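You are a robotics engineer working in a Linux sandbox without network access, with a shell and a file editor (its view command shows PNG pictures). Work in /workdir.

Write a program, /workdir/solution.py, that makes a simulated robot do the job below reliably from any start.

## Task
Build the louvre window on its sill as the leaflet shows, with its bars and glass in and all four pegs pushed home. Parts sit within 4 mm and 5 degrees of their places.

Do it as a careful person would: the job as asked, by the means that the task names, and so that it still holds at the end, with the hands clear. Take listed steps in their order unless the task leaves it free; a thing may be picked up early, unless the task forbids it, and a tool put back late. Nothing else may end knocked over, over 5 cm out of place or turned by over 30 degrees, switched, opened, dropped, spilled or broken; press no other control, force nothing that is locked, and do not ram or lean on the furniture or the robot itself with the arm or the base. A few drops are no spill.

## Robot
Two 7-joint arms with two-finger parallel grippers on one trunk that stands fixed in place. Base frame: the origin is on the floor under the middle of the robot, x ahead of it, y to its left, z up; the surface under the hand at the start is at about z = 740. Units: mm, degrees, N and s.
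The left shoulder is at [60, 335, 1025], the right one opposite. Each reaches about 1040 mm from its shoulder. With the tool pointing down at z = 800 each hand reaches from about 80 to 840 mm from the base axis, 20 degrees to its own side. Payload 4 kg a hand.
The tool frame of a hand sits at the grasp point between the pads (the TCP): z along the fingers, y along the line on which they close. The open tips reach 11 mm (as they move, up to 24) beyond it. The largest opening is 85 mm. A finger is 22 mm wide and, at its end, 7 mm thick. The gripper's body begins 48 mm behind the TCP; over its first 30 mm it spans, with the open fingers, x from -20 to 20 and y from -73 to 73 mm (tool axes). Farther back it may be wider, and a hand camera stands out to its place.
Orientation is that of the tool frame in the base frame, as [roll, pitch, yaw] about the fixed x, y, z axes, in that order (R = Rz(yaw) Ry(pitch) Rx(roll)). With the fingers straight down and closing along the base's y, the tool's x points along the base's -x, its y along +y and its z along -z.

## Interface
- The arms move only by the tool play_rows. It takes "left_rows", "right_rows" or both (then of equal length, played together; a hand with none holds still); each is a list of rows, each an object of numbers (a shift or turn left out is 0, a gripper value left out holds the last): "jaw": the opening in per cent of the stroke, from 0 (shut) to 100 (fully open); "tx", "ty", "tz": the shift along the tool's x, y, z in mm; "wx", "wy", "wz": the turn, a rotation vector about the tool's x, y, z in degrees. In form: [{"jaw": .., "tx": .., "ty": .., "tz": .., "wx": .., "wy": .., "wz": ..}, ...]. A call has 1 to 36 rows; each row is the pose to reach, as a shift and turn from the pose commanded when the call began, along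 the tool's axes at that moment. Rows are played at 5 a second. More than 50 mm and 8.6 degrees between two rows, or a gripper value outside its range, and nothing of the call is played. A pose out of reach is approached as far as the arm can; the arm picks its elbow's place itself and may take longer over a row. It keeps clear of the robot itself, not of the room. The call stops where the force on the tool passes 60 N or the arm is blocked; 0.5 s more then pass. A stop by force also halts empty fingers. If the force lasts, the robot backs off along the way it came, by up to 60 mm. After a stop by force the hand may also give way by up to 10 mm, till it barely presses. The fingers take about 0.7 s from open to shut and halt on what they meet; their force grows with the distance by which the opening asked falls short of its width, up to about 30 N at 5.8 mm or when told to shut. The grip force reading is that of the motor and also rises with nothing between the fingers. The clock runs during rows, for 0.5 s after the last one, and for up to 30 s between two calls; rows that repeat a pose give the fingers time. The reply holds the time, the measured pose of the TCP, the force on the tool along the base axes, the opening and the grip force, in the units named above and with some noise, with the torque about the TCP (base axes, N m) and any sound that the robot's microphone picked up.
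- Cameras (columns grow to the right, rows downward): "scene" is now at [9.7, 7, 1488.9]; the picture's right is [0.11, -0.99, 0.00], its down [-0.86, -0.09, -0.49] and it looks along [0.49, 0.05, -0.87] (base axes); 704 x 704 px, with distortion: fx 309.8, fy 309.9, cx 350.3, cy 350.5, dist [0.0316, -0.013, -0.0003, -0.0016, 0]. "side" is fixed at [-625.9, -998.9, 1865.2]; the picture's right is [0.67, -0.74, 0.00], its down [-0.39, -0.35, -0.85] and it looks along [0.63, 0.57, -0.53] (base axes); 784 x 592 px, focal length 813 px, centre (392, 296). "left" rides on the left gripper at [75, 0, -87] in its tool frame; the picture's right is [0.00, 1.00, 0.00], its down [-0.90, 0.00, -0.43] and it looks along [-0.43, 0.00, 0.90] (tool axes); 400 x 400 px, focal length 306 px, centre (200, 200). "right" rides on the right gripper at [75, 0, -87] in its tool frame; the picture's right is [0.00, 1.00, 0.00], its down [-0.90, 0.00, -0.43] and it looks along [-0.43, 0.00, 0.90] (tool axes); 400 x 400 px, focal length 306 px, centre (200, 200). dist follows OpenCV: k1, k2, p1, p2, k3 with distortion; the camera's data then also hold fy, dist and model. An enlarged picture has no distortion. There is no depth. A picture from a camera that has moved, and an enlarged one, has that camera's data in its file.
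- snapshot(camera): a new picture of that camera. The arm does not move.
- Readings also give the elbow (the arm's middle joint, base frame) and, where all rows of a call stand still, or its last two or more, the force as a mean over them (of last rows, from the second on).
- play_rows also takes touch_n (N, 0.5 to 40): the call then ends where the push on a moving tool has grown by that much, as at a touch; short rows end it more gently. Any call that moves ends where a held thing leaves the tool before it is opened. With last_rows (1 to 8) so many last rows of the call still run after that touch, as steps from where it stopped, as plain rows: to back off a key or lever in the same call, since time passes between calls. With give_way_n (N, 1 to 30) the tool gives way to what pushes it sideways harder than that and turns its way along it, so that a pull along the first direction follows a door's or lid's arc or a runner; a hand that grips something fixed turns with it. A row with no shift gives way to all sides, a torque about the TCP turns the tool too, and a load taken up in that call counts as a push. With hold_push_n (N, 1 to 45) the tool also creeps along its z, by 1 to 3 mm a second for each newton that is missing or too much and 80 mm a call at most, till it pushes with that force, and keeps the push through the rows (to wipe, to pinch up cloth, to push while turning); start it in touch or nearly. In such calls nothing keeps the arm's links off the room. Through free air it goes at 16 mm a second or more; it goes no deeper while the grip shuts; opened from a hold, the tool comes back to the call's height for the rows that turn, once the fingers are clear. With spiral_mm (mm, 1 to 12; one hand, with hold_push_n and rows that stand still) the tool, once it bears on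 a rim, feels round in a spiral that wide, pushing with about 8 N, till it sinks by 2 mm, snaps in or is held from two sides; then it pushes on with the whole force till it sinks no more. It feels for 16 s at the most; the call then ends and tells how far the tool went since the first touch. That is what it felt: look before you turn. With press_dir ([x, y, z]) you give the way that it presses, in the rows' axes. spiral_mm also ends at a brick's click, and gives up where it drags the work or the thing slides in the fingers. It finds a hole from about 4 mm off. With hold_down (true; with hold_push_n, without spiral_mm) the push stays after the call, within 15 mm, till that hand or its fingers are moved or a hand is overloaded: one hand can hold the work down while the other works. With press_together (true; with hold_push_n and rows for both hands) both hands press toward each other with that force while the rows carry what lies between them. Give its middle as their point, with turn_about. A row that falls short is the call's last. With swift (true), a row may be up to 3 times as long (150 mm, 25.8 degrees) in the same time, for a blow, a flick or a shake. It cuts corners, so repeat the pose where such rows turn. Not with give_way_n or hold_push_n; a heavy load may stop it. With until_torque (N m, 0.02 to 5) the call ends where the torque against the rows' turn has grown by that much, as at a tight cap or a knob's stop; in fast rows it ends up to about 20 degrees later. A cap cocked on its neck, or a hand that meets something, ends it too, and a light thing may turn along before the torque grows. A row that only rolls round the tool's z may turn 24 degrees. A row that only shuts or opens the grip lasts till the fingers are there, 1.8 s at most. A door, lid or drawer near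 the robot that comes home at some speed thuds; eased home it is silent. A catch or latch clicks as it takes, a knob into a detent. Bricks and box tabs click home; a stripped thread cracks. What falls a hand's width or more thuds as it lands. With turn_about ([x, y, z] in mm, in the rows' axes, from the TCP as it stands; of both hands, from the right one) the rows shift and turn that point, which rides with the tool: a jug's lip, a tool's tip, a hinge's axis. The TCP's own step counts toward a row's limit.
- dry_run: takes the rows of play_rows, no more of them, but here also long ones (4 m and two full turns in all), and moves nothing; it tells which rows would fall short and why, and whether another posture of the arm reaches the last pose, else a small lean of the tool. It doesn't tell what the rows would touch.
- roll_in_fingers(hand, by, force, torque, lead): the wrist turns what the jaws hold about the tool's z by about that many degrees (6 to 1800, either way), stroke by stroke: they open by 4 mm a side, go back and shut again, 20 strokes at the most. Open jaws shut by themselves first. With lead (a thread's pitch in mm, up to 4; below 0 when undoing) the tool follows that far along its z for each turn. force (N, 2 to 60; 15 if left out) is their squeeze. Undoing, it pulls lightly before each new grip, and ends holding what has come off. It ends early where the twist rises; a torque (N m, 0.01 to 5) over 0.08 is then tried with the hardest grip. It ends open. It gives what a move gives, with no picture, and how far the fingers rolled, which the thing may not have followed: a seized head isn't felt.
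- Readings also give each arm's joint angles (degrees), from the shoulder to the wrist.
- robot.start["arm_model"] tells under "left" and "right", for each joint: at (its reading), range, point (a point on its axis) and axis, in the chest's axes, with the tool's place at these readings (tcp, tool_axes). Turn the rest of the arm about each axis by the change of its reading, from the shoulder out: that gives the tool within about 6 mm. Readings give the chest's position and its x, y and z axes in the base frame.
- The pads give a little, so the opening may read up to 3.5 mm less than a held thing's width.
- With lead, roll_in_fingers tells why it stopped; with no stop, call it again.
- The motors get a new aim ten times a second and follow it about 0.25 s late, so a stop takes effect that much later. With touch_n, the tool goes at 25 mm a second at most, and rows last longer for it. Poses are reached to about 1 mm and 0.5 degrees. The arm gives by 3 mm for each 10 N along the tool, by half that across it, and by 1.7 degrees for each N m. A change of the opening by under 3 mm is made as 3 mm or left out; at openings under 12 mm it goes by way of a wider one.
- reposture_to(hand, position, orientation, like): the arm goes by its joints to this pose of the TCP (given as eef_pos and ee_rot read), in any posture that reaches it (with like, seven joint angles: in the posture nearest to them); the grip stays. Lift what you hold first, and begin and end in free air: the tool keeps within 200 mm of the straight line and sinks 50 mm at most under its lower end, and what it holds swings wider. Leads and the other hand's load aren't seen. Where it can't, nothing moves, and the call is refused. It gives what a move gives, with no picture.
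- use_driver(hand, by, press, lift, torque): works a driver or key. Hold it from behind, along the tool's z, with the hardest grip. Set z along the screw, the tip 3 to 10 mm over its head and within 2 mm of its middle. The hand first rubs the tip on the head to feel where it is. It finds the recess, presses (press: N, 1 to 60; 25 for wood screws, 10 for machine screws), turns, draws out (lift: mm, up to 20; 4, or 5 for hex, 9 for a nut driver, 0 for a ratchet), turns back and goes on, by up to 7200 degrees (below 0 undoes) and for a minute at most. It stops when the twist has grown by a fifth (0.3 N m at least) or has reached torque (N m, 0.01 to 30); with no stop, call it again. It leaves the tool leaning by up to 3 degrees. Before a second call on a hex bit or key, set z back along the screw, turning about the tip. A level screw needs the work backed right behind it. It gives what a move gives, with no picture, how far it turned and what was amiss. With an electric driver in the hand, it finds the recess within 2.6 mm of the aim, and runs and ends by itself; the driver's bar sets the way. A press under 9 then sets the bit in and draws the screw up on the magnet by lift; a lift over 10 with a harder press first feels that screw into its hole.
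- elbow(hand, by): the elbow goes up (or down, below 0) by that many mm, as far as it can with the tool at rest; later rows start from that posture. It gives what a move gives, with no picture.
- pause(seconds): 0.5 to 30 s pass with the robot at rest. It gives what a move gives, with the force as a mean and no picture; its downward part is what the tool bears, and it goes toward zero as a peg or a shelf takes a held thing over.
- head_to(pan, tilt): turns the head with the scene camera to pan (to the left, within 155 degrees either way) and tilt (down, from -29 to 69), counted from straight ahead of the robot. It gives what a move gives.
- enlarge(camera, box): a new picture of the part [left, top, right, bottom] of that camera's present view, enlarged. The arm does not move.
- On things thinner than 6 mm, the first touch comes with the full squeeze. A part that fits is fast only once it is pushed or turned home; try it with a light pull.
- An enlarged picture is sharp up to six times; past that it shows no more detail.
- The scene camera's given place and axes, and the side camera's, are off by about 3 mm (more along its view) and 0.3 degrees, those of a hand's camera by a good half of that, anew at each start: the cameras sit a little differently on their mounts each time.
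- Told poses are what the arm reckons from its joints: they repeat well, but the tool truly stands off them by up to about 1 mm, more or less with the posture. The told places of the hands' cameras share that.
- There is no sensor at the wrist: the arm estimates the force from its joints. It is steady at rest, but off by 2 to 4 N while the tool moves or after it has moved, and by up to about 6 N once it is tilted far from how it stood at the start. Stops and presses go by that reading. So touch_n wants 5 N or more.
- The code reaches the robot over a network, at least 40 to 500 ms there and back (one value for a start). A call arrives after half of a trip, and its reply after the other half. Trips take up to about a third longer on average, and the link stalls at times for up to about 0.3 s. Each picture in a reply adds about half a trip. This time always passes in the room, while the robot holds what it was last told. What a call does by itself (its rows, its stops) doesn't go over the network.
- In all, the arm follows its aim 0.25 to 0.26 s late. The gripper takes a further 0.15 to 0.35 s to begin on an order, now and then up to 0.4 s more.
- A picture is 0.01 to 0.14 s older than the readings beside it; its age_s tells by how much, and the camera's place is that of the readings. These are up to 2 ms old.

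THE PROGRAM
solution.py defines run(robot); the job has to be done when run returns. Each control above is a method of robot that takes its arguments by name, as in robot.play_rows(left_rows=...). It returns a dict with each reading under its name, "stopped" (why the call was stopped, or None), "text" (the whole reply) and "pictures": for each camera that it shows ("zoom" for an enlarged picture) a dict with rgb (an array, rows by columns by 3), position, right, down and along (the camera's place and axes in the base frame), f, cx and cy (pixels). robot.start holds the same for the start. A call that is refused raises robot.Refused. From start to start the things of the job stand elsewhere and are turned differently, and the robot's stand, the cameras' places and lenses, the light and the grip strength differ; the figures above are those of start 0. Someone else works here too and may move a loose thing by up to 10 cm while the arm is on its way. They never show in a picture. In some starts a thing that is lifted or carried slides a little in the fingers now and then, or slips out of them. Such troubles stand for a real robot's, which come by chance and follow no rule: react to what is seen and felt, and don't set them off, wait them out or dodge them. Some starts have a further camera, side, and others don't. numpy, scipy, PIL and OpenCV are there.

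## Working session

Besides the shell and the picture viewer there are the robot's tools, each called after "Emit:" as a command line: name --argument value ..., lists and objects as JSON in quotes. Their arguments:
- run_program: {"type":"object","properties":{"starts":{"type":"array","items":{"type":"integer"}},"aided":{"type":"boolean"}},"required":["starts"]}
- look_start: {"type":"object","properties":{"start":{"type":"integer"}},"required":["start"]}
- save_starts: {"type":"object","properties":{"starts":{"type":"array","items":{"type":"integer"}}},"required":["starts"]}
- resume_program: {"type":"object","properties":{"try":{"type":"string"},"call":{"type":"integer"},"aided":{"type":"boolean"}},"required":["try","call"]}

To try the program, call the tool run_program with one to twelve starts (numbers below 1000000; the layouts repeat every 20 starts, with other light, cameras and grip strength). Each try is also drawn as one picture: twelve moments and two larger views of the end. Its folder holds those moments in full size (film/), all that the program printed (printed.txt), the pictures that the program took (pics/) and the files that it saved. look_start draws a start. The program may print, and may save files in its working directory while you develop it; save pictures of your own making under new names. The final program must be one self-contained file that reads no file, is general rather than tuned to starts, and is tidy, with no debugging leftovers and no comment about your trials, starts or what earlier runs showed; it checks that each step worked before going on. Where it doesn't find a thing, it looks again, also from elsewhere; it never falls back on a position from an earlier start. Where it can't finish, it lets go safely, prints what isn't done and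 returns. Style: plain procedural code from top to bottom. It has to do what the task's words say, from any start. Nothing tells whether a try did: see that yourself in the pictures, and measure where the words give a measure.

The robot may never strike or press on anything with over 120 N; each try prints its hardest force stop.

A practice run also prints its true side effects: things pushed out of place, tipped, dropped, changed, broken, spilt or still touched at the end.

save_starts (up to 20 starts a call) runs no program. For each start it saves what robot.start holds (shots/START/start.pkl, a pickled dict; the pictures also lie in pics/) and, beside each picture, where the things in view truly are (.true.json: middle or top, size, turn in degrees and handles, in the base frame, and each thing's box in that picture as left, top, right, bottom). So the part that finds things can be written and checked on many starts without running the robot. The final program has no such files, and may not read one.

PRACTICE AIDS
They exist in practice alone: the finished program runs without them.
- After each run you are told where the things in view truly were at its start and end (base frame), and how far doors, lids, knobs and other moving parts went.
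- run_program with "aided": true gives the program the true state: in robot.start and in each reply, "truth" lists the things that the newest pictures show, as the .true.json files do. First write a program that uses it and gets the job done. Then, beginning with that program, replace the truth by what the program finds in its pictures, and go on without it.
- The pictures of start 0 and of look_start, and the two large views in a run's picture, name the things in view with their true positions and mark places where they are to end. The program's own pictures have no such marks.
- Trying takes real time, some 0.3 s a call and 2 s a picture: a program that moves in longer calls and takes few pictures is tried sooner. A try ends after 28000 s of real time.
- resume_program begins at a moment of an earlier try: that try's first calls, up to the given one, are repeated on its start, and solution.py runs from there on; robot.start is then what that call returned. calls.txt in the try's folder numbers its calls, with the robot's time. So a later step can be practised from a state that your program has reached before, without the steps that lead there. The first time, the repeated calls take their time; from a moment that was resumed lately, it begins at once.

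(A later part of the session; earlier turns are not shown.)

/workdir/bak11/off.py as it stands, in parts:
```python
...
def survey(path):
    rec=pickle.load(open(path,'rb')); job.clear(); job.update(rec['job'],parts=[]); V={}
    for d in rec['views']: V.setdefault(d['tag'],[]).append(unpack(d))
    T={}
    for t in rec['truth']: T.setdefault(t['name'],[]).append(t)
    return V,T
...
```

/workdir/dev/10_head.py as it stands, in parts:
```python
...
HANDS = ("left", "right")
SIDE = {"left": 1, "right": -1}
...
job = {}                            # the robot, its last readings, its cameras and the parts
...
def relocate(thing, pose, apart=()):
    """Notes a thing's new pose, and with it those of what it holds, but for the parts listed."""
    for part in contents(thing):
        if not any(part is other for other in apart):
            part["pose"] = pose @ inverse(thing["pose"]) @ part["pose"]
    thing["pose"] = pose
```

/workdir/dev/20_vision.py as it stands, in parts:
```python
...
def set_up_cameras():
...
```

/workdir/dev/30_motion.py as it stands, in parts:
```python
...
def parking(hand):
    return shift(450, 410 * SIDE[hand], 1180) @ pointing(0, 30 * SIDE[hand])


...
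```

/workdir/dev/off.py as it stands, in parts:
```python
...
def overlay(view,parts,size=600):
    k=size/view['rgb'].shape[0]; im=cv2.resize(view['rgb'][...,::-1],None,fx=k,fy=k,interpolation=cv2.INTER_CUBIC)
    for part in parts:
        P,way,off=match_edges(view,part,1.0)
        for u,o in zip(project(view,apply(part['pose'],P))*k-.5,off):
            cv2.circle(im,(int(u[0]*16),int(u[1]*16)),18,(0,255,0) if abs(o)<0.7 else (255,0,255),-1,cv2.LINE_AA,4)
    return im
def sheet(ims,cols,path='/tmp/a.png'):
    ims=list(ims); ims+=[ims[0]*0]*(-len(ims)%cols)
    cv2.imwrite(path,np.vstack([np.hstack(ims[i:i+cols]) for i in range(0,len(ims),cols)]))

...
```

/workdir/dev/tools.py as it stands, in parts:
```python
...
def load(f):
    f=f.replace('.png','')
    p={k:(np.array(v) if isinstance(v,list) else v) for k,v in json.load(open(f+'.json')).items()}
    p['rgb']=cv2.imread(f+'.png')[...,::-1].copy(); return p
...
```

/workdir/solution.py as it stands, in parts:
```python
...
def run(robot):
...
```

View /workdir/runs/092_start164/film.png

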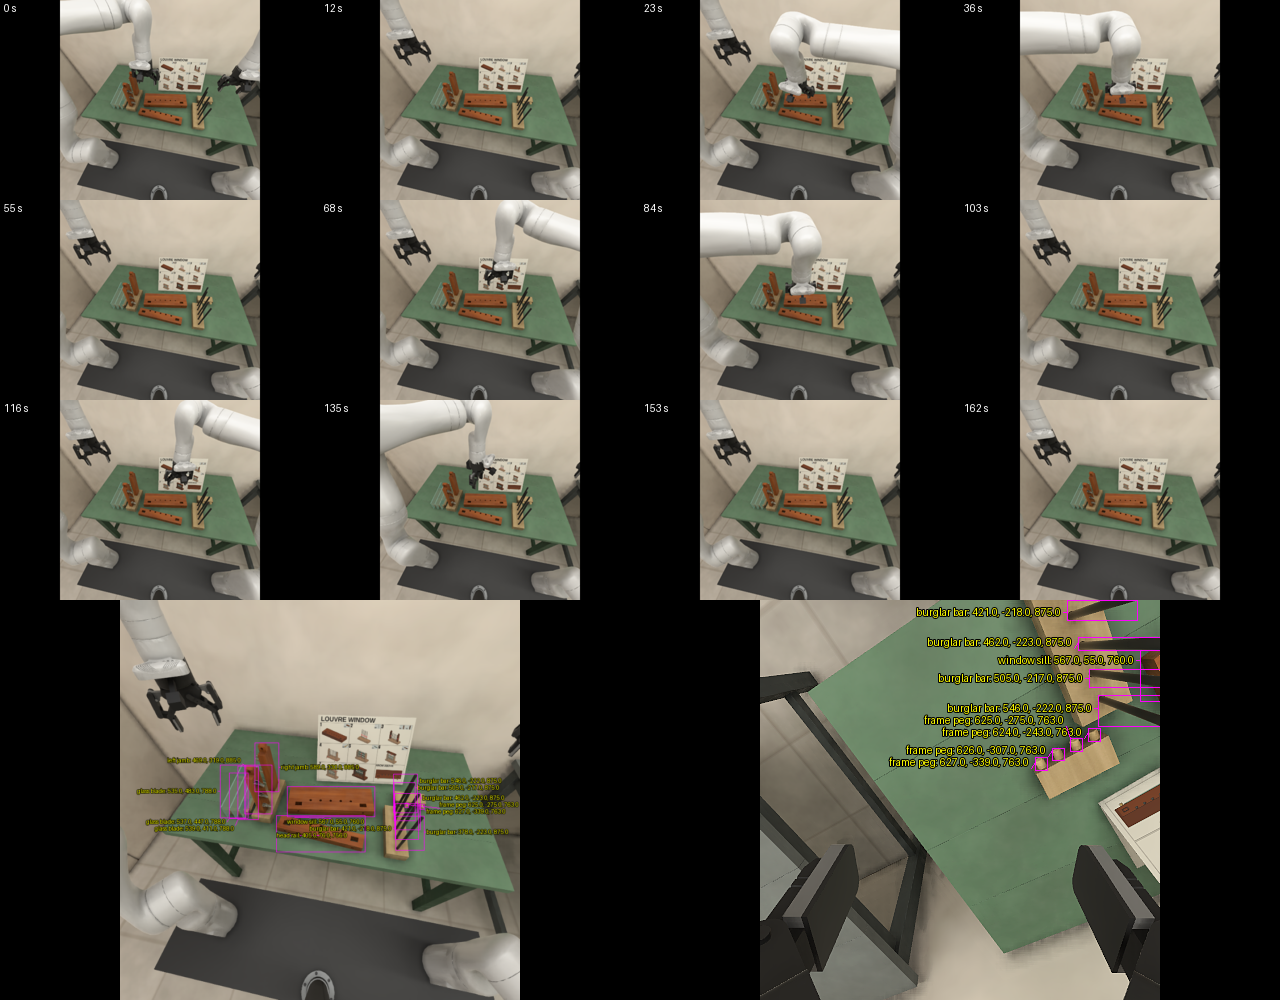

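```bash
cd /workdir && cat dev/off.py dev/dbg.py; cat dev/t40.py; cat sh.py
```

```text
import sys; sys.path.insert(0,"/workdir/dev")
import glob, time, pickle, sys
src=''.join(open(f).read() for f in sorted(glob.glob('/workdir/dev/[1-8]0_*.py')))
exec(compile(src,'lib','exec'))
np.set_printoptions(precision=2,suppress=True,linewidth=170)
def fmt(a,n=1): return '['+' '.join('%.*f'%(n,x) for x in np.ravel(a))+']'
def pp(P): return fmt(P[:3,3])+fmt(Rotation.from_matrix(P[:3,:3]).as_euler('xyz',degrees=True),2)
def unpack(d):
    v=dict(d); rgb=cv2.imdecode(d['rgb'],1); v['rgb']=rgb; v.update(develop(rgb)); return v
def survey_old(path):
    rec=pickle.load(open(path,'rb')); job.clear(); job.update(rec['job'],parts=[]); V={}
    for d in rec['views']: V.setdefault(d['tag'],[]).append(unpack(d))
    T={}
    for t in rec['truth']: T.setdefault(t['name'],[]).append(t)
    return V,T
def overlay(view,parts,size=600):
    k=size/view['rgb'].shape[0]; im=cv2.resize(view['rgb'][...,::-1],None,fx=k,fy=k,interpolation=cv2.INTER_CUBIC)
    for part in parts:
        P,way,off=match_edges(view,part,1.0)
        for u,o in zip(project(view,apply(part['pose'],P))*k-.5,off):
            cv2.circle(im,(int(u[0]*16),int(u[1]*16)),18,(0,255,0) if abs(o)<0.7 else (255,0,255),-1,cv2.LINE_AA,4)
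    return im
def sheet(ims,cols,path='/tmp/a.png'):
    ims=list(ims); ims+=[ims[0]*0]*(-len(ims)%cols)
    cv2.imwrite(path,np.vstack([np.hstack(ims[i:i+cols]) for i in range(0,len(ims),cols)]))

SILL=beam_model(124,370,40,-33,(18.8,28.8),5.25,-15); RAIL=beam_model(58,350,32,0,(19.6,29.6),6.4,-16)
def calib(V,T):
    s=T['window sill'][0]; r=T['head rail'][0]
    sill=new_part('sill',SILL,shift(*s['centre'][:2],780)@turn('z',s['yaw']+90)); rail=new_part('rail',RAIL,shift(*r['centre'][:2],772)@turn('z',r['yaw']+90))
    vs=V['sill']+V['rail']+V['cal']; fl=(10,10,0,0,0,5)
    for reach in(6,2):
        m=fit(vs,[(sill,fl),(rail,fl)],reach,{'scene':(4,4,6,.4,.4,.4),'left':(2,2,2,.25,.25,.25),'right':(2,2,2,.25,.25,.25)})
        for c in m: job[c]['mount']=m[c]
    for l in V.values():
        for v in l: v['pose']=v['told']@job[v['camera']]['mount']
    return sill,rail
def onplane(view,px,z):
    d=view['pose'][:3,:3]@np.r_[(np.array(px)-view['centre'])/view['f'],1]; e=view['pose'][:3,3]; return e+d*(z-e[2])/d[2]
def fit_params(views,part,make,p0,slack,pslack,reach=3):
    """joint fit of pose and model params (numeric derivative of the matched points by nearest counterpart)"""
    from scipy.spatial import cKDTree
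    p=np.array(p0,float); prior=part['pose']
    for reach in np.geomspace(reach,1,7):
        part['model']=make(p); rows=[];offs=[]
        for v in views:
            P,way,off=match_edges(v,part,reach); ok=np.isfinite(off); P,way,off=P[ok],way[ok],off[ok]
            if not len(P): continue
            loc=way@part['pose'][:3,:3]; row=[np.c_[loc,np.radians(np.cross(P,loc))]]
            for i in range(len(p)):
                q=p.copy(); q[i]+=0.02; e=outline(v,{**part,'model':make(q)},True)[:,:3]
                d=e[cKDTree(e).query(P)[1]]-P; d[norm(d)>0.2]=0; row.append(((d*loc).sum(1)/0.02)[:,None])
            rows.append(np.hstack(row)); offs.append(off)
        A=np.vstack(rows); b=np.concatenate(offs); sl=np.r_[slack,pslack]+1e-4; drift=np.r_[between(prior,part['pose']),p-p0]; st=np.zeros(len(sl))
        for sp in reach*np.array([1,.5,.3,.25]):
            W=A.T/(1+((b-A@st)/sp)**2)**2; st=np.linalg.solve(W@A+np.diag(sl**-2.),W@b-drift/sl**2)
        part['pose']=part['pose']@from_twist(st[:6]); p+=st[6:]
    part['model']=make(p); return p

def load_views(run):
    out={}
    with open('/workdir/runs/%s/views.pkl'%run,'rb') as f:
        while True:
            try: d=pickle.load(f)
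            except EOFError: return out
            out[d['id']]=d
def unpack2(d):
    v=dict(d); rgb=np.ascontiguousarray(cv2.imdecode(d['rgb'],1)[...,::-1]); v['rgb']=rgb; v.update(develop(rgb)); return v
def note(*a): print(*a)
def draw(*a): pass
def restore(run,name,d=None):
    job.clear(); job.update(pickle.load(open('/workdir/runs/%s/job_%s.pkl'%(run,name),'rb')))
    if d:
        for p,(n,P) in zip(job['parts'],d['parts']): p['pose']=P


# ================================================================ development only
import pickle, time
DBG={'n':0,'calls':0,'views':[]}
def fmt(a,n=1): return '['+' '.join('%.*f'%(n,x) for x in np.ravel(a))+']'
def pp(P): return fmt(P[:3,3])+fmt(Rotation.from_matrix(P[:3,:3]).as_euler('xyz',degrees=True),2)
def note(*a):
    with open('log.txt','a') as f: print('%d'%DBG['calls'],*a,file=f)
def dev_start(robot):
    DBG.update(n=0,calls=0,views=[])
    class R:
        Refused=robot.Refused; start=robot.start
        def __getattr__(s,k):
            def f(**kw):
                r=getattr(robot,k)(**kw); DBG['calls']+=1
                if k not in('enlarge','dry_run') and not(k=='pause' and DBG.get('reply',{}).get('stopped')): DBG['reply']=r
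                if k=='enlarge': DBG['rgb']=r['pictures']['zoom']['rgb']
                if r.get('truth'): DBG['truth']=r['truth']
                if k in('play_rows','reposture_to'):
                    hs=[h for h in HANDS if h+'_rows' in kw] or HANDS
                    snd=[l for l in r['text'].splitlines() if 'sound' in l.lower() or 'heard' in l.lower()]
                    if r['stopped'] or snd or max(norm(np.array(r[h+'_force'])) for h in hs)>7 or DBG.get('loud'):
                        note('   >',k,*[(h[0],fmt(r[h+'_eef_pos']),fmt(r[h+'_force']),r[h+'_width']) for h in hs],(r['stopped'] or '').replace('the force on the tool changed by as much as was asked','TOUCH').split('; the commanded pose')[0][:250],*snd)
                return r
            return f
    job['robot']=R()
_look=look
def look(camera, points=None, margin=15.0):
    v=_look(camera,points,margin); v['id']=DBG['calls']; v['rgb']=DBG['rgb']
    d={k:v[k] for k in('camera','told','f','centre','arms','pose','id')}; d['rgb']=cv2.imencode('.jpg',v['rgb'][...,::-1],[1,97])[1]
    d['parts']=[(p['name'],p['pose']) for p in job['parts']]; d['tool']={h:tool_pose(h) for h in HANDS}
    with open('views.pkl','ab') as f: pickle.dump(d,f)
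    return v
def overlay(view,parts,size=600):
    k=size/view['rgb'].shape[0]; im=cv2.resize(np.ascontiguousarray(view['rgb'][...,::-1]),None,fx=k,fy=k,interpolation=cv2.INTER_CUBIC)
    for part in parts:
        P,way,off=match_edges(view,part,1.0)
        for u,o in zip(project(view,apply(part['pose'],P))*k-.5,off):
            cv2.circle(im,(int(u[0]*16),int(u[1]*16)),16,(0,255,0) if abs(o)<0.8 else (255,0,255),-1,cv2.LINE_AA,4)
    cv2.putText(im,str(view['id']),(5,20),0,.7,(0,255,255),2)
    return im
def draw(views,parts):
    for v in views: cv2.imwrite('ov%04d.jpg'%v['id'],overlay(v,parts))
def dev_save(name):
    name=name.replace(' ','_'); note('==== SAVE',name,'call',DBG['calls'])
    pickle.dump({k:v for k,v in job.items() if k not in('robot','last')},open('job_%s.pkl'%name,'wb'))
def dev_load(path):
    job.update(pickle.load(open(path,'rb')))
    for h in HANDS: relocate(job[h],tool_pose(h))
def dev_resume():
    if RESUME: dev_load(RESUME)
    if 'dev_hook' in globals(): dev_hook()
    return bool(RESUME)
def dev_trouble():
    note(DBG['reply']['text'])
    dev_save('trouble%d'%DBG['calls'])
    for c,p in(('scene',[(300,-550,740),(800,600,1000)]),('left',None),('right',None)): draw([look(c,p)],[])
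_next_peg=next_peg
def next_peg(y):
    for p in job['pegs']:
        if 'seat' in p and not p['home']: return p
    return _next_peg(y)
# fault injection: part['fuse'] = number of moving rows after which the fingers open
_call=call
def call(control, **kw):
    if control=='play_rows':
        for hand in HANDS:
            rows=kw.get(hand+'_rows')
            for part in contents(job[hand]):
                if rows and part.get('fuse') is not None and len([k for k in kw if k.endswith('_rows')])==1:
                    k=part['fuse']
                    if k>=len(rows): part['fuse']-=len(rows); continue
                    part['fuse']=None; jaw=float(min(100,(job[hand]['width']+14)/.85))
                    note('DROP',part['name'],'from',pp(part['pose']),'row',k,'of',len(rows))
                    rows=rows[:k]+[{**r,'jaw':jaw} for r in (rows+rows[-1:]*3)[k:k+3]]
                    job['robot'].play_rows(**{hand+'_rows':rows})
                    job['robot'].pause(seconds=1.5)
                    return _call('play_rows',**{hand+'_rows':[{'jaw':0.0}]*2})
    return _call(control, **kw)
exec(open('/workdir/dev/t39.py').read())
job.clear(); job.update(pickle.load(open('/tmp/j155.pkl','rb')),robot=R()); rb=job['robot']
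sill=job['sill']; S=sill['pose']
for b,h in zip(job['bars'],range(-2,3)): b.update(holder=sill,pose=S@shift(BAR_X,h*44,-30))
for j,y in zip(job['jambs'],(-139,139)): j.update(holder=sill,pose=S@shift(FRAME_X,y))
job['rail']['pose']=job['stand']['pose']@shift(z=32)@turn('z',-90)
job['blades'][0].update(holder=sill,pose=S@shift(FRAME_X)@clip_frame(0))
park(); rb.q=['424_zoom']; spot([look('scene')],sill)
bl=job['blades'][1]; seat=sill['pose']@shift(FRAME_X)@clip_frame(1)
V=load_views('080_start135')
def draw(vs,ps): IM.extend(overlay(v,ps[:1],700) for v in vs if v['camera']=='scene')
IM=[]
job['last']['left_width']=5
link=V[392]['arms'][10][0]; job['last']['left_elbow']=apply(link,(0,0,-V[392]['arms'][10][1][2]+39))
for k,(a,b) in enumerate([(435,436),(438,439),(446,447)]):
    T=told_pose(pic('%d_zoom'%a))@inverse(job['left']['on_tool']); settool('left',T)
    if k==0: bl.update(holder=job['left'],pose=T@inverse(GRIPS['glass blade'][1]))
    print('believed in the run',fmt(between(T,(seat@shift(z=99.5))@GRIPS['glass blade'][1])))
    rb.q=['%d_zoom'%a,'%d_zoom'%b]; print(sight('left',[sill,*job['jambs']],48), fmt(between(T,bl['pose']@GRIPS['glass blade'][1])))
sheet([i[200:550] for i in IM],2)
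import cv2,numpy as np,sys
run,ids=sys.argv[1],sys.argv[2].split(','); size=int(sys.argv[3]) if len(sys.argv)>3 else 380; cols=min(4,len(ids))
ims=[cv2.putText(cv2.resize(cv2.imread('/workdir/runs/%s/pics/%03d_zoom.png'%(run,int(i))),(size,size),interpolation=cv2.INTER_AREA),i,(5,20),0,.7,(0,255,255),2) for i in ids]
ims+=[ims[0]*0]*(-len(ims)%cols)
cv2.imwrite('/tmp/a.png',np.vstack([np.hstack(ims[i:i+cols]) for i in range(0,len(ims),cols)]))
```

```bash
cd /workdir && cat dev/20_vision.py
```

```text
# ---------------------------------------------------------------- pictures

def lens_pose(camera):
    """Where a camera is told to be now."""
    return job["scene"]["told"] if camera == "scene" else tool_pose(camera) @ job[camera]["on_tool"]


def told_pose(picture):
    pose = shift(*picture["position"])
    pose[:3, :3] = Rotation.from_matrix(np.c_[picture["right"], picture["down"], picture["along"]]).as_matrix()
    return pose


def develop(rgb):
    """Linear light, in which edges lie true, and log brightness, in which shadows matter little."""
    rgb = rgb.astype(np.float32)
    shade = np.log(cv2.GaussianBlur(rgb, (0, 0), 1.0) + 12)
    slopes = [cv2.Sobel(shade, cv2.CV_32F, *way) / 8 for way in ((1, 0), (0, 1))]
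    return {"light": cv2.GaussianBlur((rgb + 12) ** GAMMA, (0, 0), 0.8), "size": len(rgb), "slopes": slopes,
            "tints": shade[..., ::2] - shade[..., 1:2],
            "grain": max(0.002, float(np.median(norm(slopes[0][::3, ::3]))))}


def set_up_cameras():
    for camera in ("scene",) + HANDS:
        picture = job["last"]["pictures"][camera]
        job[camera] = {"told": told_pose(picture), "f": picture["f"], "size": picture["rgb"].shape[0],
                       "centre": np.array([picture["cx"], picture["cy"]]), "mount": np.eye(4)}
        if camera in HANDS:
            tool = tool_pose(camera)
            job[camera].update(pose=tool, model=model([]), trail=[], on_tool=inverse(tool) @ told_pose(picture))


def hand_solids(tool, opening):
    """Rough boxes round a hand: six for its fingers, three for its body and its camera, two for its wrist."""
    half, tip = opening / 2, finger_reach(opening)
    fingers = [box((-wide, side * half, tip - back), (wide, side * (half + thick), tip - front), tool)
               for wide, thick, front, back in ((11.5, 8, 0, 22), (14, 16, 22, 42), (18, 36, 42, 104)) for side in (-1, 1)]
    return fingers + [box((-21, -45 - half, -80), (21, 45 + half, -47), tool),
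                      box((20, -20, -140), (100, 20, -80), tool), box((0, -48, -185), (85, 48, -140), tool),
                      box((-52, -50, -350), (52, 50, -80), tool), box((-66, -66, -370), (66, 66, -245), tool)]


def arm_solids(hand, own_camera):
    """Rough boxes round an arm, to know what it hides."""
    tool, elbow = tool_pose(hand), np.array(job["last"][hand + "_elbow"])
    solids = hand_solids(tool, job["last"][hand + "_width"])[:6 if own_camera else 9]
    wrist, palm = apply(tool, [(0, 0, -WRIST), (0, 0, -120)])
    for start, end, half in () if own_camera else ((SHOULDER[hand], elbow, 47), (elbow, wrist, 39), (wrist, palm, 39)):
        link = shift(*start)
        link[:3, :3] = Rotation.align_vectors([end - start], [UP])[0].as_matrix()
        solids.append(box((-half, -half, -half), (half, half, norm(end - start) + half), link))
    return solids


def look(camera, points=None, margin=15.0):
    """A picture, enlarged round the given points as far as that shows more."""
    lens = job[camera]
    size, low = lens["size"], np.zeros(2)
    if points is not None:
        seen = apply(inverse(lens_pose(camera) @ lens["mount"]), np.atleast_2d(points))
        depth = np.maximum(seen[:, 2:], 20.0)
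        pixels, pad = lens["centre"] + lens["f"] * seen[:, :2] / depth, margin * lens["f"] / depth
        first, last = np.clip((pixels - pad).min(0), 0, size), np.clip((pixels + pad).max(0), 0, size)
        size = np.clip((last - first).max(), size / 6, size)
        low = np.clip((first + last - size) / 2, 0, lens["size"] - size)
    picture = job["robot"].enlarge(camera=camera, box=[float(v) for v in (*low, *(low + size))])["pictures"]["zoom"]
    view = {"camera": camera, "told": told_pose(picture), "f": picture["f"], **develop(picture["rgb"]),
            "centre": np.array([picture["cx"], picture["cy"]]),
            "arms": [solid for hand in HANDS for solid in arm_solids(hand, hand == camera)]}
    view["pose"] = view["told"] @ lens["mount"]
    if "table" not in lens:
        colours = view["tints"].reshape(-1, 2)
        lens["table"] = np.median(colours[colours[:, 0] < np.percentile(colours[:, 0], 8) + 0.1], axis=0)
    return view


def project(view, points):
    seen = apply(inverse(view["pose"]), points)
    return view["centre"] + view["f"] * seen[..., :2] / np.maximum(seen[..., 2:], 1.0)


def sample(image, pixels):
    pixels = (pixels - 0.5).astype(np.float32)
    return cv2.remap(image, pixels[..., 0], pixels[..., 1], cv2.INTER_LINEAR, borderMode=cv2.BORDER_REPLICATE)


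def hidden(points, eye, solids):
    """Which points lie in or behind one of the boxes."""
    covered = np.zeros(len(points), bool)
    for pose, half in solids:
        start = (points - pose[:3, 3]) @ pose[:3, :3]
        ray = (eye - pose[:3, 3]) @ pose[:3, :3] - start + 1e-9
        near, far = (-half + 0.05 - start) / ray, (half - 0.05 - start) / ray
        enter, leave = np.minimum(near, far).max(1), np.maximum(near, far).min(1)
        covered |= (enter < leave) & (leave > 0) & (enter < 1)
    return covered


def solids_of(part):
    return [(part["pose"] @ pose, half) for pose, half in part["model"]["solids"]]


def members(thing):
    """A hand or a rack that has no model of its own is known by what it holds."""
    return [thing] if thing["model"]["solids"] else contents(thing)


def corners(thing):
    return np.vstack([box_corners(solid) for part in members(thing) for solid in solids_of(part)])


def outline(view, thing, alone=False):
    """The edges that the view should show, in the thing's frame.

    For a thing taken alone, only itself and its contents count as hiding them.
    """
    others = [thing] + contents(thing) if alone else job["parts"]
    cover = [solid for part in others if part["model"]["tint"] != "glass" for solid in solids_of(part)]
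    found = [np.zeros((0, 6))]
    for part in members(thing):
        edges = [part["model"]["edges"]]
        for cloud in part["model"]["rounds"]:
            pixels = project(view, apply(part["pose"], cloud)).astype(np.float32)
            hull = cloud[cv2.convexHull(pixels, returnPoints=False)[:, 0]]
            edges += [line(hull[i - 1], hull[i], 2.5) for i in range(len(hull))]
        edges = np.vstack(edges)
        if not alone:
            pixels = project(view, apply(part["pose"], edges[:, :3]))
            edges = edges[((pixels > 4) & (pixels < view["size"] - 4)).all(1)]
        solids = cover + solids_of(part) + ([] if alone else view["arms"])
        edges = edges[~hidden(apply(part["pose"], edges[:, :3]), view["pose"][:3, 3], solids)]
        seat = inverse(thing["pose"]) @ part["pose"]
        found.append(np.c_[apply(seat, edges[:, :3]), edges[:, 3:] @ seat[:3, :3].T])
    return np.vstack(found)


def match_edges(view, part, reach, contrast=3):
    """Looks to both sides of the part's outline for the picture's edges, reach mm far.

    Gives the outline's points in the part's frame, the way in space that each is measured
    along, and how far that way the picture's edge lies (nan where there is none).
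    """
    edges = outline(view, part)
    if len(edges) == 0:
        return np.zeros((0, 3)), np.zeros((0, 3)), np.zeros(0)
    points = apply(part["pose"], edges[:, :3])
    pixels = project(view, points)
    along = project(view, points + 0.1 * edges[:, 3:] @ part["pose"][:3, :3].T) - pixels
    along /= norm(along)[:, None] + 1e-9
    across = np.c_[-along[:, 1], along[:, 0]]
    seen = apply(inverse(view["pose"]), points)
    scale = view["f"] / seen[:, 2]
    width = max(reach * np.median(scale), 2.0)
    steps = np.arange(-np.ceil(width) - 1, np.ceil(width) + 1.1, 0.5)
    grid = pixels[:, None] + steps[None, :, None] * across[:, None]
    profile = sum(sample(view["light"], grid + k * along[:, None]) for k in (-2, 0, 2))
    profile /= GAMMA * np.exp(np.log(profile).mean(1, keepdims=True))
    slope, steps = norm(profile[:, 2:] - profile[:, :-2]), steps[1:-1]
    before, peak, after = slope[:, :-2], slope[:, 1:-1], slope[:, 2:]
    merit = np.sqrt(peak) * ((peak >= before) & (peak > after) & (peak > contrast * view["grain"]))
    merit *= np.exp(-(steps[1:-1] / width) ** 2)
    best = np.arange(len(points)), merit.argmax(1)
    bend = np.minimum(before[best] - 2 * peak[best] + after[best], -1e-9)
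    offset = steps[1:-1][best[1]] + 0.25 * (before[best] - after[best]) / bend
    way = np.c_[across, -(across * seen[:, :2]).sum(1) / seen[:, 2]] @ view["pose"][:3, :3].T
    return edges[:, :3], way, np.where(merit[best] > 0, offset / scale, np.nan)


def support(views, *parts):
    """The share of the parts' visible outline that has an edge in the pictures. That of glass is bright, and blurred by glare."""
    tolerance, contrast = (1.5, 6) if members(parts[0])[0]["model"]["tint"] == "glass" else (0.8, 3)
    offsets = np.concatenate([match_edges(view, part, 1.25 * tolerance, contrast)[2] for view in views for part in parts])
    return np.sum(np.abs(offsets) < tolerance) / max(len(offsets), 20)


def fit(views, free, reach=3.0, mounts=None, expected=None):
    """Moves parts until their outlines lie on the pictures' edges.

    free lists (part, slack), the slack being how far it may be off its present (or expected)
    pose along and about its own axes. mounts gives a slack to cameras. Gives their fitted mounts.
    """
    mounts = mounts or {}
    seats = {view["camera"]: inverse(view["told"]) @ view["pose"] for view in views}
    nodes = [part for part, _ in free] + [{"pose": seats[camera]} for camera in mounts]
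    slack = np.concatenate([np.array(s, float) for s in [s for _, s in free] + list(mounts.values())]) + 1e-4
    priors = (expected or [part["pose"] for part, _ in free]) + [job[camera]["mount"] for camera in mounts]
    column = {camera: 6 * (len(free) + i) for i, camera in enumerate(mounts)}
    for reach in np.geomspace(reach, 1.0, 6):
        rows, offsets = [], []
        for view in views:
            for i, (part, _) in enumerate(free):
                points, way, offset = match_edges(view, part, reach)
                found = np.isfinite(offset)
                points, way = points[found], way[found]
                row = np.zeros((len(points), len(slack)))
                local = way @ part["pose"][:3, :3]
                row[:, 6 * i:6 * i + 6] = np.c_[local, np.radians(np.cross(points, local))]
                if view["camera"] in mounts:
                    seen, local = apply(inverse(view["pose"]) @ part["pose"], points), way @ view["pose"][:3, :3]
                    first = column[view["camera"]]
                    row[:, first:first + 6] = -np.c_[local, np.radians(np.cross(seen, local))]
                rows.append(row)
                offsets.append(offset[found])
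        rows, offsets = np.vstack(rows), np.concatenate(offsets)
        drift = np.concatenate([between(prior, node["pose"]) for prior, node in zip(priors, nodes)])
        step = np.zeros(len(slack))
        for spread in reach * np.array([1, 0.5, 0.3, 0.25, 0.25]):
            weighted = rows.T / (1 + ((offsets - rows @ step) / spread) ** 2) ** 2
            step = np.linalg.solve(weighted @ rows + np.diag(slack ** -2), weighted @ offsets - drift / slack ** 2)
        for node, twist in zip(nodes, step.reshape(-1, 6)):
            relocate(node, node["pose"] @ from_twist(twist), apart=nodes)
        for view in views:
            if view["camera"] in mounts:
                view["pose"] = view["told"] @ nodes[column[view["camera"]] // 6]["pose"]
    return {camera: nodes[first // 6]["pose"] for camera, first in column.items()}


def edge_distances(view):
    """For eight directions, each pixel's distance from the nearest edge of that direction."""
    if "distances" not in view:
        dx, dy = view["slopes"]
        strongest = np.argmax(dx ** 2 + dy ** 2, axis=2)[..., None]
        dx, dy = (np.take_along_axis(slope, strongest, 2)[..., 0] for slope in (dx, dy))
        counts = [np.clip(slope * 20 / view["grain"], -30000, 30000).astype(np.int16) for slope in (dx, dy)]
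        edges = cv2.Canny(*counts, 50, 100, L2gradient=True) > 0
        direction = np.arctan2(dy, dx) * 8 / np.pi
        maps = [~(edges & (np.abs((direction - k) % 8 - 4) < 0.9)) for k in range(8)]
        view["distances"] = np.stack([cv2.distanceTransform(m.astype(np.uint8), cv2.DIST_L2, 3) for m in maps])
    return view["distances"]


def rate_poses(view, pose, edges, spots, twists, grain, weights=None):
    """How well the edges and the spots of colour would match the view at each twist from the pose."""
    seen_from = inverse(view["pose"]) @ pose
    turns = (seen_from[:3, :3] @ Rotation.from_rotvec(twists[:, 3:], degrees=True).as_matrix()).astype(np.float32)
    origins = apply(seen_from, twists[:, :3]).astype(np.float32)[:, :, None]

    def place(points):
        seen = turns @ points.T.astype(np.float32) + origins
        scale = np.float32(view["f"]) / np.maximum(seen[:, 2], 1)
        u, v = seen[:, 0] * scale + np.float32(view["centre"][0]), seen[:, 1] * scale + np.float32(view["centre"][1])
        inside = (u > 0) & (v > 0) & (u < view["size"]) & (v < view["size"])
        return u, v, (v.astype(int) * inside, u.astype(int) * inside), inside, scale

    u, v, pixel, inside, scale = place(edges[:, :3])
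    u2, v2 = place(edges[:, :3] + edges[:, 3:])[:2]
    direction = np.rint(np.arctan2(v2 - v, u2 - u) * (8 / np.pi)).astype(int) % 8
    distance = edge_distances(view)[(direction, *pixel)] / (grain * scale + 1)
    rating = np.average(np.maximum(1 - distance, 0) * inside, 1, weights)
    for tint, points in spots.items():
        _, _, pixel, inside, _ = place(points)
        rating *= 0.2 + 0.8 * (likeness(view, tint)[pixel] * inside).mean(1)
    return rating


def likeness(view, tint):
    """How much each pixel has that colour, from 0 to 1."""
    if tint not in view:
        off = view["tints"] - job[view["camera"]]["table"] - TINT[tint]
        view[tint] = np.exp(-(norm(off) / (0.1 + 0.25 * norm(TINT[tint]))) ** 4)
        brightness = view["light"][..., 1] / np.median(view["light"][..., 1])
        view[tint] *= {"iron": brightness < 1, "beech": brightness > 0.35}.get(tint, True)
    return view[tint]


def coloured(view, part):
    """The share of the part's spots that have its colour in the view."""
    pixels = project(view, apply(part["pose"], part["model"]["spots"]))
    return sample(likeness(view, part["model"]["tint"]), pixels[None]).mean()


def search(views, thing, span):
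    """Moves the thing to its best match within span, along and about its own axes."""
    random, span = np.random.default_rng(0), np.array(span, float)
    wide = span[:3].max() > 30
    shown = [(view, outline(view, thing, alone=wide)) for view in views]
    shown = [(view, random.permutation(edges)[:160], len(edges)) for view, edges in shown if len(edges) > 5]
    if not shown:
        return
    spots = {}
    if wide and members(thing)[0]["model"]["tint"]:
        points = [apply(inverse(thing["pose"]) @ part["pose"], part["model"]["spots"]) for part in members(thing)]
        spots[members(thing)[0]["model"]["tint"]] = random.permutation(np.vstack(points))[:40]
    points = np.vstack([edges for _, edges, _ in shown])[:, :3]
    levers = np.r_[1, 1, 1, [np.radians(norm(np.delete(points, axis, 1)).max()) for axis in range(3)]]
    twists = random.uniform(-span, span, (40000 if wide else 3000, 6))
    twists[0] = 0
    for grain in (12, 6, 3, 1.5) if wide else (5, 2.5, 1.2):
        rating = sum(count * np.concatenate([rate_poses(view, thing["pose"], edges, spots, twists[i:i + 4000], grain)
                                             for i in range(0, len(twists), 4000)]) for view, edges, count in shown)
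        best = twists[np.argsort(-rating)[:100]]
        jitter = random.normal(0, grain / 3, (3000, 6)) / levers
        twists = np.clip(np.vstack([best, np.repeat(best, 30, axis=0) + jitter]), -span, span)
    relocate(thing, thing["pose"] @ from_twist(best[0]))


def measure(views, thing, span, slack):
    """Finds a thing's pose within span of where it is expected. Gives the share of its outline that is seen there."""
    expected = thing["pose"]
    search(views, thing, span)
    fit(views, [(thing, slack)], 2.0, expected=[expected])
    return support(views, thing)


def measure_about(views, part, pivot, span, slack):
    """Measures a part, with the span and the slack given along and about the axes of the pivot."""
    holder, part["holder"] = part["holder"], {"pose": pivot, "model": model([])}
    seen = measure(views, part["holder"], span, slack)
    part["holder"] = holder
    return seen


def align(view, anchor, span):
    """Roughly corrects a view's pose, so that it shows the anchor where that is known to be."""
    pose = anchor["pose"]
    if len(outline(view, anchor)) >= 15:
        search([view], anchor, span)
        view["pose"] = pose @ inverse(anchor["pose"]) @ view["pose"]
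        relocate(anchor, pose)
```

```bash
cd /workdir && cat dev/t39.py; cat dev/30_motion.py; cat runs/092_start164/pics/018_zoom.json; ls runs/092_start164/pics/*zoom.png | xargs -n1 basename | tr '\n' ' '
```

```text
exec(open('/workdir/dev/off.py').read())
import json,os
run='/workdir/runs/089_start155/pics/'
def pic(n):
    d=json.load(open(run+n+'.json')); d['rgb']=cv2.imread(run+n+'.png')[...,::-1].copy(); return d
zs=sorted(f[:-5] for f in os.listdir(run) if f.endswith('zoom.json'))
class R:
    Refused=KeyError; q=list(zs)
    def enlarge(s,**k): s.n=s.q.pop(0); s.p=pic(s.n); return {'pictures':{'zoom':s.p}}
_look=look
def settool(h,T):
    job['last'][h+'_eef_pos']=T[:3,3]; job['last'][h+'_ee_rot']=Rotation.from_matrix(T[:3,:3]).as_euler('xyz',degrees=True); relocate(job[h],T)
def look(c,*a):
    v=_look(c,*a); v['id']=job['robot'].n[:3]; v['rgb']=job['robot'].p['rgb']; return v
def move(h,*p,**k): settool(h,p[-1])
def park():
    for h in HANDS: settool(h,parking(h)); job['last'][h+'_elbow']=[146,443*SIDE[h],1421]
if not os.path.exists('/tmp/j155.pkl'):
    st=pickle.load(open('/workdir/shots/15/start.pkl','rb'))
    job.update(robot=R(),last=dict(st),parts=[],random=np.random.default_rng(0)); set_up_cameras()
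    survey(); job['last'].pop('pictures'); pickle.dump({k:v for k,v in job.items() if k!='robot'},open('/tmp/j155.pkl','wb'))
    print([(c,np.round(st['pictures'][c]['position'],1),pic('000_'+c)['position']) for c in('left','right')])

# ---------------------------------------------------------------- motion

def tool_pose(hand):
    pose = shift(*job["last"][hand + "_eef_pos"])
    pose[:3, :3] = Rotation.from_euler("xyz", job["last"][hand + "_ee_rot"], degrees=True).as_matrix()
    return pose


def finger_reach(opening):
    """How far the finger tips lie beyond the grasp point."""
    return 24 - 57 * (1 - np.sqrt(1 - (opening / 114 - 0.1) ** 2))


def call(control, **arguments):
    """Works a control of the robot, and makes sure that the hands still hold their parts."""
    reply = getattr(job["robot"], control)(**arguments)
    job["last"] = {**job["last"], **reply}
    for hand in HANDS:
        relocate(job[hand], tool_pose(hand))
        for part in contents(job[hand]):
            if reply[hand + "_width"] < job[hand]["width"] - 3:
                part.update(holder=None, astray=True)
                set_jaws(hand, job[hand]["width"] + 12)
                raise Trouble("the %s slipped out of the fingers" % part["name"])
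    return reply


def path(start, poses, stride):
    """Even steps along straight legs through the poses, with a rest at each corner."""
    steps = []
    for pose in poses:
        twist = between(start, pose)
        count = int(np.ceil(max(norm(twist[:3]) / stride, norm(twist[3:]) / 7.5)))
        steps += [start @ from_twist(twist * (i + 1) / count) for i in range(count)] + [pose]
        start = pose
    return steps


def as_row(start, end):
    return dict(zip(("tx", "ty", "tz", "wx", "wy", "wz"), map(float, between(start, end))))


def play(hand, start, steps, opening=None, **options):
    """Plays the steps as rows. Tells whether they ran to their end."""
    while steps:
        batch, steps = steps[:36], steps[36:]
        rows = [as_row(start, step) for step in batch]
        if opening is not None:
            rows = [{**row, "jaw": float(min(opening / 0.85, 100))} for row in rows]
        reply = call("play_rows", **{hand + "_rows": rows}, **options)
        if reply["stopped"]:
            call("pause", seconds=0.5)
        if reply["stopped"] or "out of reach" in reply["text"]:
            return False
        start = batch[-1]
    return True


def follow(hand, steps, opening=None):
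    """Plays the steps through free air, going on past one that lies a little out of reach. Tells whether it got there."""
    for _ in range(4):
        steps = path(tool_pose(hand), steps[:1], 45.0)[:-2] + steps
        done = play(hand, tool_pose(hand), steps, opening)
        misses = np.array([norm(between(step, tool_pose(hand))) for step in steps])
        job[hand]["trail"] += steps[:misses.argmin() + 1]
        if misses[-1] > 5: note("SHORT", hand, fmt(between(steps[-1], tool_pose(hand))), job["last"][hand + "_joint angles"], DBG["reply"]["text"].count("out of reach"))  #D
        if done or misses.min() > 45 or "out of reach" not in job["last"]["text"]:
            return done
        steps = steps[misses.argmin() + 2:] or steps[-1:]
    return False


def move(hand, *poses, stride=40.0, opening=None):
    """Moves the tool through free air, by way of the poses."""
    if max(strain(hand, pose) for pose in poses) > 12: note("STRAIN", hand, fmt([strain(hand, pose) for pose in poses]))  #D
    follow(hand, path(tool_pose(hand), poses, stride), opening)
    if norm(between(poses[-1], tool_pose(hand))) > 15:
        raise Trouble("the %s arm did not get where it was sent" % hand)


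def settle(hand, goal, point=(0, 0, 0)):
    """Moves the tool to the goal nearby, and a point that rides with it exactly so."""
    move(hand, goal, stride=10.0)
    for _ in range(2):
        miss = apply(goal, point) - apply(tool_pose(hand), point)
        if norm(miss) > 0.6:
            move(hand, shift(*miss) @ tool_pose(hand))


def feel(hand, goal, force, stride=2.0):
    """Moves the tool until it meets something. Tells whether it reached the goal first."""
    return play(hand, tool_pose(hand), path(tool_pose(hand), [goal], stride), touch_n=force)


def wiggle(hand, way, radius):
    """Moves the tool in small circles while it presses lightly along the way."""
    start = tool_pose(hand)
    way = way @ start[:3, :3]
    axes = Rotation.align_vectors([way], [UP])[0].as_matrix()
    circles = [(min(i, 24 - i, 3) / 3 * radius, i * np.pi / 6) for i in range(1, 25)]
    steps = [start @ shift(*axes @ (r * np.cos(angle), r * np.sin(angle), 0)) for r, angle in circles]
    play(hand, start, steps, hold_push_n=6, press_dir=way.tolist())


def press(way, distance, force):
    """Presses the right hand along the way, with that force at most, to about distance mm ahead.

    Gives how much farther than that it went, or nan if it met no resistance there.
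    The left hand bears the push. The arms give under it, so after each step they are driven back
    toward their lines, and in the end they are eased off together. What sticks is rocked from side to side.
    """
    def readings(name):
        return np.array([job["last"][hand + name] for hand in HANDS])

    def drive(steps, shares, rocking=0.0):
        aims[:] += steps
        shifts = np.multiply.outer(shares, steps)
        shifts[:, 1] += rocking
        rows = {hand + "_rows": [as_row(tools[i], shift(*step) @ tools[i]) for step in shifts[:, i]] for i, hand in enumerate(HANDS)}
        return not call("play_rows", **rows)["stopped"]

    tools, origins, unloaded = [tool_pose(hand) for hand in HANDS], readings("_eef_pos"), readings("_force")
    phase = np.arange(1, 13) * np.pi / 6
    figure = 5 * np.outer(np.sin(phase), np.cross(UP, way)) + 3 * np.outer(np.sin(2 * phase), UP)
    aims, before = np.zeros((2, 3)), 0.0
    for _ in range(50):
        gone, load = readings("_eef_pos") - origins, readings("_force") - unloaded
        depth = (gone[1] - gone[0]) @ way
        note("press", fmt(gone), fmt(aims - gone), fmt(load), job["last"]["left_ee_rot"], job["last"]["right_ee_rot"])  #D
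        lag, push = (aims - gone)[1] @ way, -load[1] @ way
        if norm(load).max() > force * (1 if depth < distance else 0.75) or depth > distance + 8:
            break
        if norm(aims - gone).max() > 36 or lag > 2 * norm(load[1]) + 6:
            break
        across = 0.15 * load - 0.5 * gone
        along = [-1.5 * gone[0] @ way, 2.2 + np.clip(depth - before, 0, 2)]
        stuck = depth < min(before + 0.7, distance - 1.5) and norm(load[1]) > 20
        before = depth
        if not drive(across + np.outer(along - across @ way, way), *((np.ones(12), figure) if stuck else ([0.7, 1],))):
            return np.nan
    drive(readings("_eef_pos") - origins - aims, np.r_[1:9, 8] / 8)
    note("eased", "%.1f of %.1f lag %.1f push %.1f" % (depth, distance, lag, push), fmt(readings("_eef_pos") - origins), fmt(readings("_force") - unloaded), job["last"]["right_joint angles"])  #D
    return depth - distance if lag > 2 and push > 3 else np.nan


def set_jaws(hand, opening):
    """Opens or shuts the fingers to that many mm, and gives their opening."""
    call("play_rows", **{hand + "_rows": [{"jaw": float(min(opening / 0.85, 100))}] * 2})
    return job["last"][hand + "_width"]


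def raised(pose, by):
    return shift(z=by) @ pose


def backed(tool, by):
    """The tool's pose, drawn back upward in the plane between its fingers."""
    way = UP - tool[:3, 1] * tool[2, 1]
    return shift(*way * by / norm(way)) @ tool


def strain(hand, pose):
    """How far the arm would be stretched or folded beyond its easy reach."""
    reach = norm(apply(pose, (0, 0, -WRIST)) - SHOULDER[hand])
    return max(255 - reach, reach - 680, 0)


def laden(hand):
    return any(part["name"] != "peg" for part in contents(job[hand]))


def free_hands(y):
    """The hands that hold nothing, the one on that side of the table first."""
    return [hand for hand in (HANDS if y > 0 else HANDS[::-1]) if not contents(job[hand])]


def aloft(hand, pose, height):
    """The tool's pose, raised to that height. Unless it bears a large part, it is tipped as its reach requires."""
    pose = raised(pose, max(height - pose[2, 3], 0))
    if laden(hand):
        return pose
    tipped = [pose @ turn("y", angle) for angle in (0, 15, -15, 30, -30)]
    tipped += [shift(*pose[:3, 3]) @ turn("y", -angle) @ shift(*-pose[:3, 3]) @ pose for angle in (10, 20, 30)]
    tipped += [pose @ turn("y", angle) for angle in (45, -45)]
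    return min(tipped, key=lambda tool: strain(hand, tool) + 999 * (tool[2, 2] > -0.45))


def wrist_turn(hand, tools, near=20.0):
    """About how far the last joint is turned at each pose of the tool, and the tool's spin that goes with that."""
    x, y, _ = (tools[..., :3, 3] - SHOULDER[hand]).T
    heading = np.degrees(np.arctan2(y, x))
    spin = np.degrees(np.arctan2(-tools[..., 1, 0] - tools[..., 0, 1], tools[..., 1, 1] - tools[..., 0, 0]))
    joint = (PARKED[6] - SIDE[hand] * (spin - heading) - near + 180) % 360 - 180 + near
    return joint, heading + SIDE[hand] * (PARKED[6] - joint)


def turning(hand, start, end):
    """Poses from start to end, which turn the hand the way round that its last joint can go."""
    spins = wrist_turn(hand, start, 10 + job["last"][hand + "_joint angles"][6] / 3.5)[1], wrist_turn(hand, end)[1]
    ends = [np.r_[between(np.eye(4), pose @ inverse(pointing(0, spin))), spin] for pose, spin in zip((start, end), spins)]
    return [from_twist(step[:6]) @ pointing(0, step[6]) for step in np.linspace(*ends, 2 + int(np.ptp(spins) / 120))]


def route(hand, goal, height=CLEAR):
    """The poses that lead up and over everything on the table, to above the goal."""
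    return turning(hand, aloft(hand, tool_pose(hand), height), aloft(hand, goal, height))


def travel(hand, goal, opening=None, height=CLEAR):
    twist = between(tool_pose(hand), goal)
    near = norm(tool_pose(hand)[:2, 3] - goal[:2, 3]) < 15 and norm(twist[3:]) < 10
    move(hand, *([] if near else route(hand, goal, height)), goal, opening=opening)


def can_follow(hand, poses):
    rows = [as_row(tool_pose(hand), pose) for pose in poses]
    text = job["robot"].dry_run(**{hand + "_rows": rows})["text"]
    if "short" in text: note("DRY", hand, len(rows), text[:300].replace("\n", " "))  #D
    return "short" not in text


def descend(hand, goal):
    """Comes down the last of the way to the goal, feeling for what may be in between."""
    if not feel(hand, goal, 10, stride=5.0):
        raise Trouble("something is in the way of the %s hand" % hand)


def parking(hand):
    return shift(450, 410 * SIDE[hand], 1180) @ pointing(0, 30 * SIDE[hand])


def set_elbow_out(hand):
    """Gives a parked arm its usual posture. With a peg in the fingers, there is a way only while the elbow is over the shoulder."""
    places = [parking(hand)]
    note("reposture", hand, job["last"][hand + "_joint angles"], job["last"][hand + "_elbow"])  #D
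    if contents(job[hand]):
        places.insert(0, shift(-88) @ parking(hand))
        follow(hand, path(tool_pose(hand), places[:1], 40.0))
    try:
        for place in places:
            call("reposture_to", hand=hand, position=place[:3, 3].tolist(), orientation=[180.0, 0.0, SIDE[hand] * -150.0], like=PARKED)
    except job["robot"].Refused as refusal:
        print("The %s arm keeps its posture: %s" % (hand, refusal))
    note("    ->", job["last"][hand + "_joint angles"], job["last"][hand + "_elbow"], pp(tool_pose(hand)))  #D


def park():
    """Puts the hands that bear no large part out of the way, their elbows out of the head's view."""
    for hand in itertools.filterfalse(laden, HANDS):
        try:
            if norm(between(tool_pose(hand), parking(hand))) > 10:
                travel(hand, parking(hand))
        except Trouble:
            if tool_pose(hand)[2, 3] < CLEAR + 40:
                raise
        if np.abs(np.subtract(job["last"][hand + "_joint angles"], PARKED)).max() > 35:
            set_elbow_out(hand)
{"position": [383.8, -34.1, 1177.8], "right": [-0.2587, 0.9659, 0.002], "down": [0.8722, 0.2326, 0.4302], "along": [0.4151, 0.1131, -0.9028], "f": 306.5, "cx": 200.0, "cy": 200.0, "age_s": 0.018}004_zoom.png 005_zoom.png 006_zoom.png 007_zoom.png 008_zoom.png 009_zoom.png 011_zoom.png 012_zoom.png 013_zoom.png 014_zoom.png 015_zoom.png 018_zoom.png 021_zoom.png 023_zoom.png 026_zoom.png 028_zoom.png 031_zoom.png 033_zoom.png 036_zoom.png 037_zoom.png 038_zoom.png 039_zoom.png 041_zoom.png 042_zoom.png 043_zoom.png 044_zoom.png 045_zoom.png 047_zoom.png 048_zoom.png 049_zoom.png 050_zoom.png 051_zoom.png 054_zoom.png 056_zoom.png 059_zoom.png 061_zoom.png 064_zoom.png 067_zoom.png 069_zoom.png 072_zoom.png 073_zoom.png 074_zoom.png 075_zoom.png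 077_zoom.png 078_zoom.png 079_zoom.png 080_zoom.png 081_zoom.png 082_zoom.png 084_zoom.png 085_zoom.png 086_zoom.png 087_zoom.png 090_zoom.png 092_zoom.png 094_zoom.png 097_zoom.png 099_zoom.png 101_zoom.png 104_zoom.png 108_zoom.png 109_zoom.png 110_zoom.png 111_zoom.png 113_zoom.png 114_zoom.png 115_zoom.png 116_zoom.png 117_zoom.png 118_zoom.png 119_zoom.png 120_zoom.png 121_zoom.png 
```

Emit:
save_starts --starts '[164,167]'

```text
shots/164: start.pkl, pics/000_scene.true.json, pics/000_right.true.json, pics/000_left.true.json, pics/000_side.true.json
shots/167: start.pkl, pics/000_scene.true.json, pics/000_right.true.json, pics/000_left.true.json, pics/000_side.true.json
```

```bash
cd /workdir && cat > dev/rp.py <<'E'
exec(open('/workdir/dev/off.py').read())
import json,os
class R:
    Refused=KeyError
    def __init__(s,run):
        s.run='/workdir/runs/%s/pics/'%run
        s.q=sorted((f[:-5] for f in os.listdir(s.run) if f.endswith('zoom.json')),key=lambda n:int(n.split('_')[0]))
    def pic(s,n):
        d=json.load(open(s.run+n+'.json')); d['rgb']=cv2.imread(s.run+n+'.png')[...,::-1].copy(); return d
    def enlarge(s,**k): s.n=s.q.pop(0); s.p=s.pic(s.n); return {'pictures':{'zoom':s.p}}
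_look=look
VS={}
def settool(h,T):
    job['last'][h+'_eef_pos']=T[:3,3]; job['last'][h+'_ee_rot']=Rotation.from_matrix(T[:3,:3]).as_euler('xyz',degrees=True); relocate(job[h],T)
def look(c,*a):
    v=_look(c,*a); v['id']=job['robot'].n[:3]; v['rgb']=job['robot'].p['rgb']; VS[int(v['id'])]=v; return v
def move(h,*p,**k): settool(h,p[-1])
def park():
    for h in HANDS: settool(h,parking(h)); job['last'][h+'_elbow']=[146,443*SIDE[h],1421]
def begin(run):
    st=pickle.load(open('/workdir/shots/%s/start.pkl'%run.split('start')[1],'rb'))
    job.clear(); job.update(robot=R(run),last=dict(st),parts=[],random=np.random.default_rng(0)); set_up_cameras()
E
cat > dev/t41.py <<'E'
exec(open('/workdir/dev/rp.py').read())
begin('092_start164')
_fm=fit_mounts
def fit_mounts(close,far,things):
    r=_fm(close,far,things); sheet([overlay(v,things,450) for v in close+far],4); sys.exit()
survey()
E
sleep 5; python dev/t41.py
```

```text
spot sill ['004'] [566.8 54.6 780.0][-0.00 -0.00 7.62] [16.8 24.6 0.0 -0.0 -0.0 7.6] 0.94
spot sill ['005'] [566.9 54.9 780.0][-0.00 -0.00 7.62] [0.2 0.3 0.0 -0.0 -0.0 -0.0] 1.00
spot head rail ['006'] [404.3 75.9 772.0][0.00 -0.00 -5.48] [-45.7 45.9 -0.0 0.0 -0.0 -5.5] 0.99
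spot head rail ['007'] [404.3 75.9 772.0][0.00 -0.00 -5.48] [-0.0 -0.0 -0.0 -0.0 0.0 -0.0] 1.00
spot bar rack ['008'] [460.5 -220.4 780.0][-0.00 -0.00 -0.03] [-59.5 -0.4 0.0 -0.0 -0.0 -0.0] 0.96
spot bar rack ['009'] [460.7 -220.4 780.0][-0.00 -0.00 -0.01] [0.2 0.0 0.0 -0.0 -0.0 0.0] 0.99
spot peg block ['011'] [634.9 -291.7 777.0][-0.00 -0.00 1.18] [114.9 48.3 0.0 -0.0 -0.0 1.2] 0.84
spot peg block ['012'] [635.1 -291.8 777.0][-0.00 -0.00 1.25] [0.2 -0.1 0.0 -0.0 -0.0 0.1] 0.93
spot jamb stand ['013'] [529.5 324.6 780.0][0.00 0.00 -1.14] [9.5 24.6 -0.0 0.0 0.0 -1.1] 0.83
spot jamb stand ['014'] [529.6 324.6 780.0][0.00 -0.00 -1.17] [0.0 0.0 -0.0 0.0 -0.0 -0.0] 0.98
mount scene [2.4 -1.6 1.4][-0.07 -0.25 -0.25]
mount left [0.9 -1.1 -0.2][-0.18 0.33 0.10]
mount right [-1.7 0.1 2.3][-0.18 -0.02 -0.34]
sill [567.7 56.6 780.0][-0.00 -0.00 7.93] [0.65 0.87 0.89 0.86 0.73 0.58 0.37 0.08 1.00 1.00 1.00]
head rail [405.1 76.6 772.0][0.00 0.00 -5.12] [0.00 0.99 0.93 0.98 0.67 0.43 0.53 0.19 1.00 0.75 1.00]
bar rack [463.4 -219.1 780.0][-0.00 -0.00 0.34] [0.88 0.86 0.92 0.95 0.00 0.82 0.75 0.00 0.00 1.00 0.00]
peg block [637.7 -289.1 777.0][-0.00 -0.00 1.61] [0.64 0.78 0.76 0.83 0.00 0.59 0.00 0.00 0.00 0.92 0.00]
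jamb stand [529.0 325.8 780.0][0.00 -0.00 -0.93] [0.00 0.35 0.28 0.00 0.76 0.19 0.47 0.23 0.91 0.00 0.99]
agreement [0.87 0.96 0.42 0.44 1.00 1.00]
```

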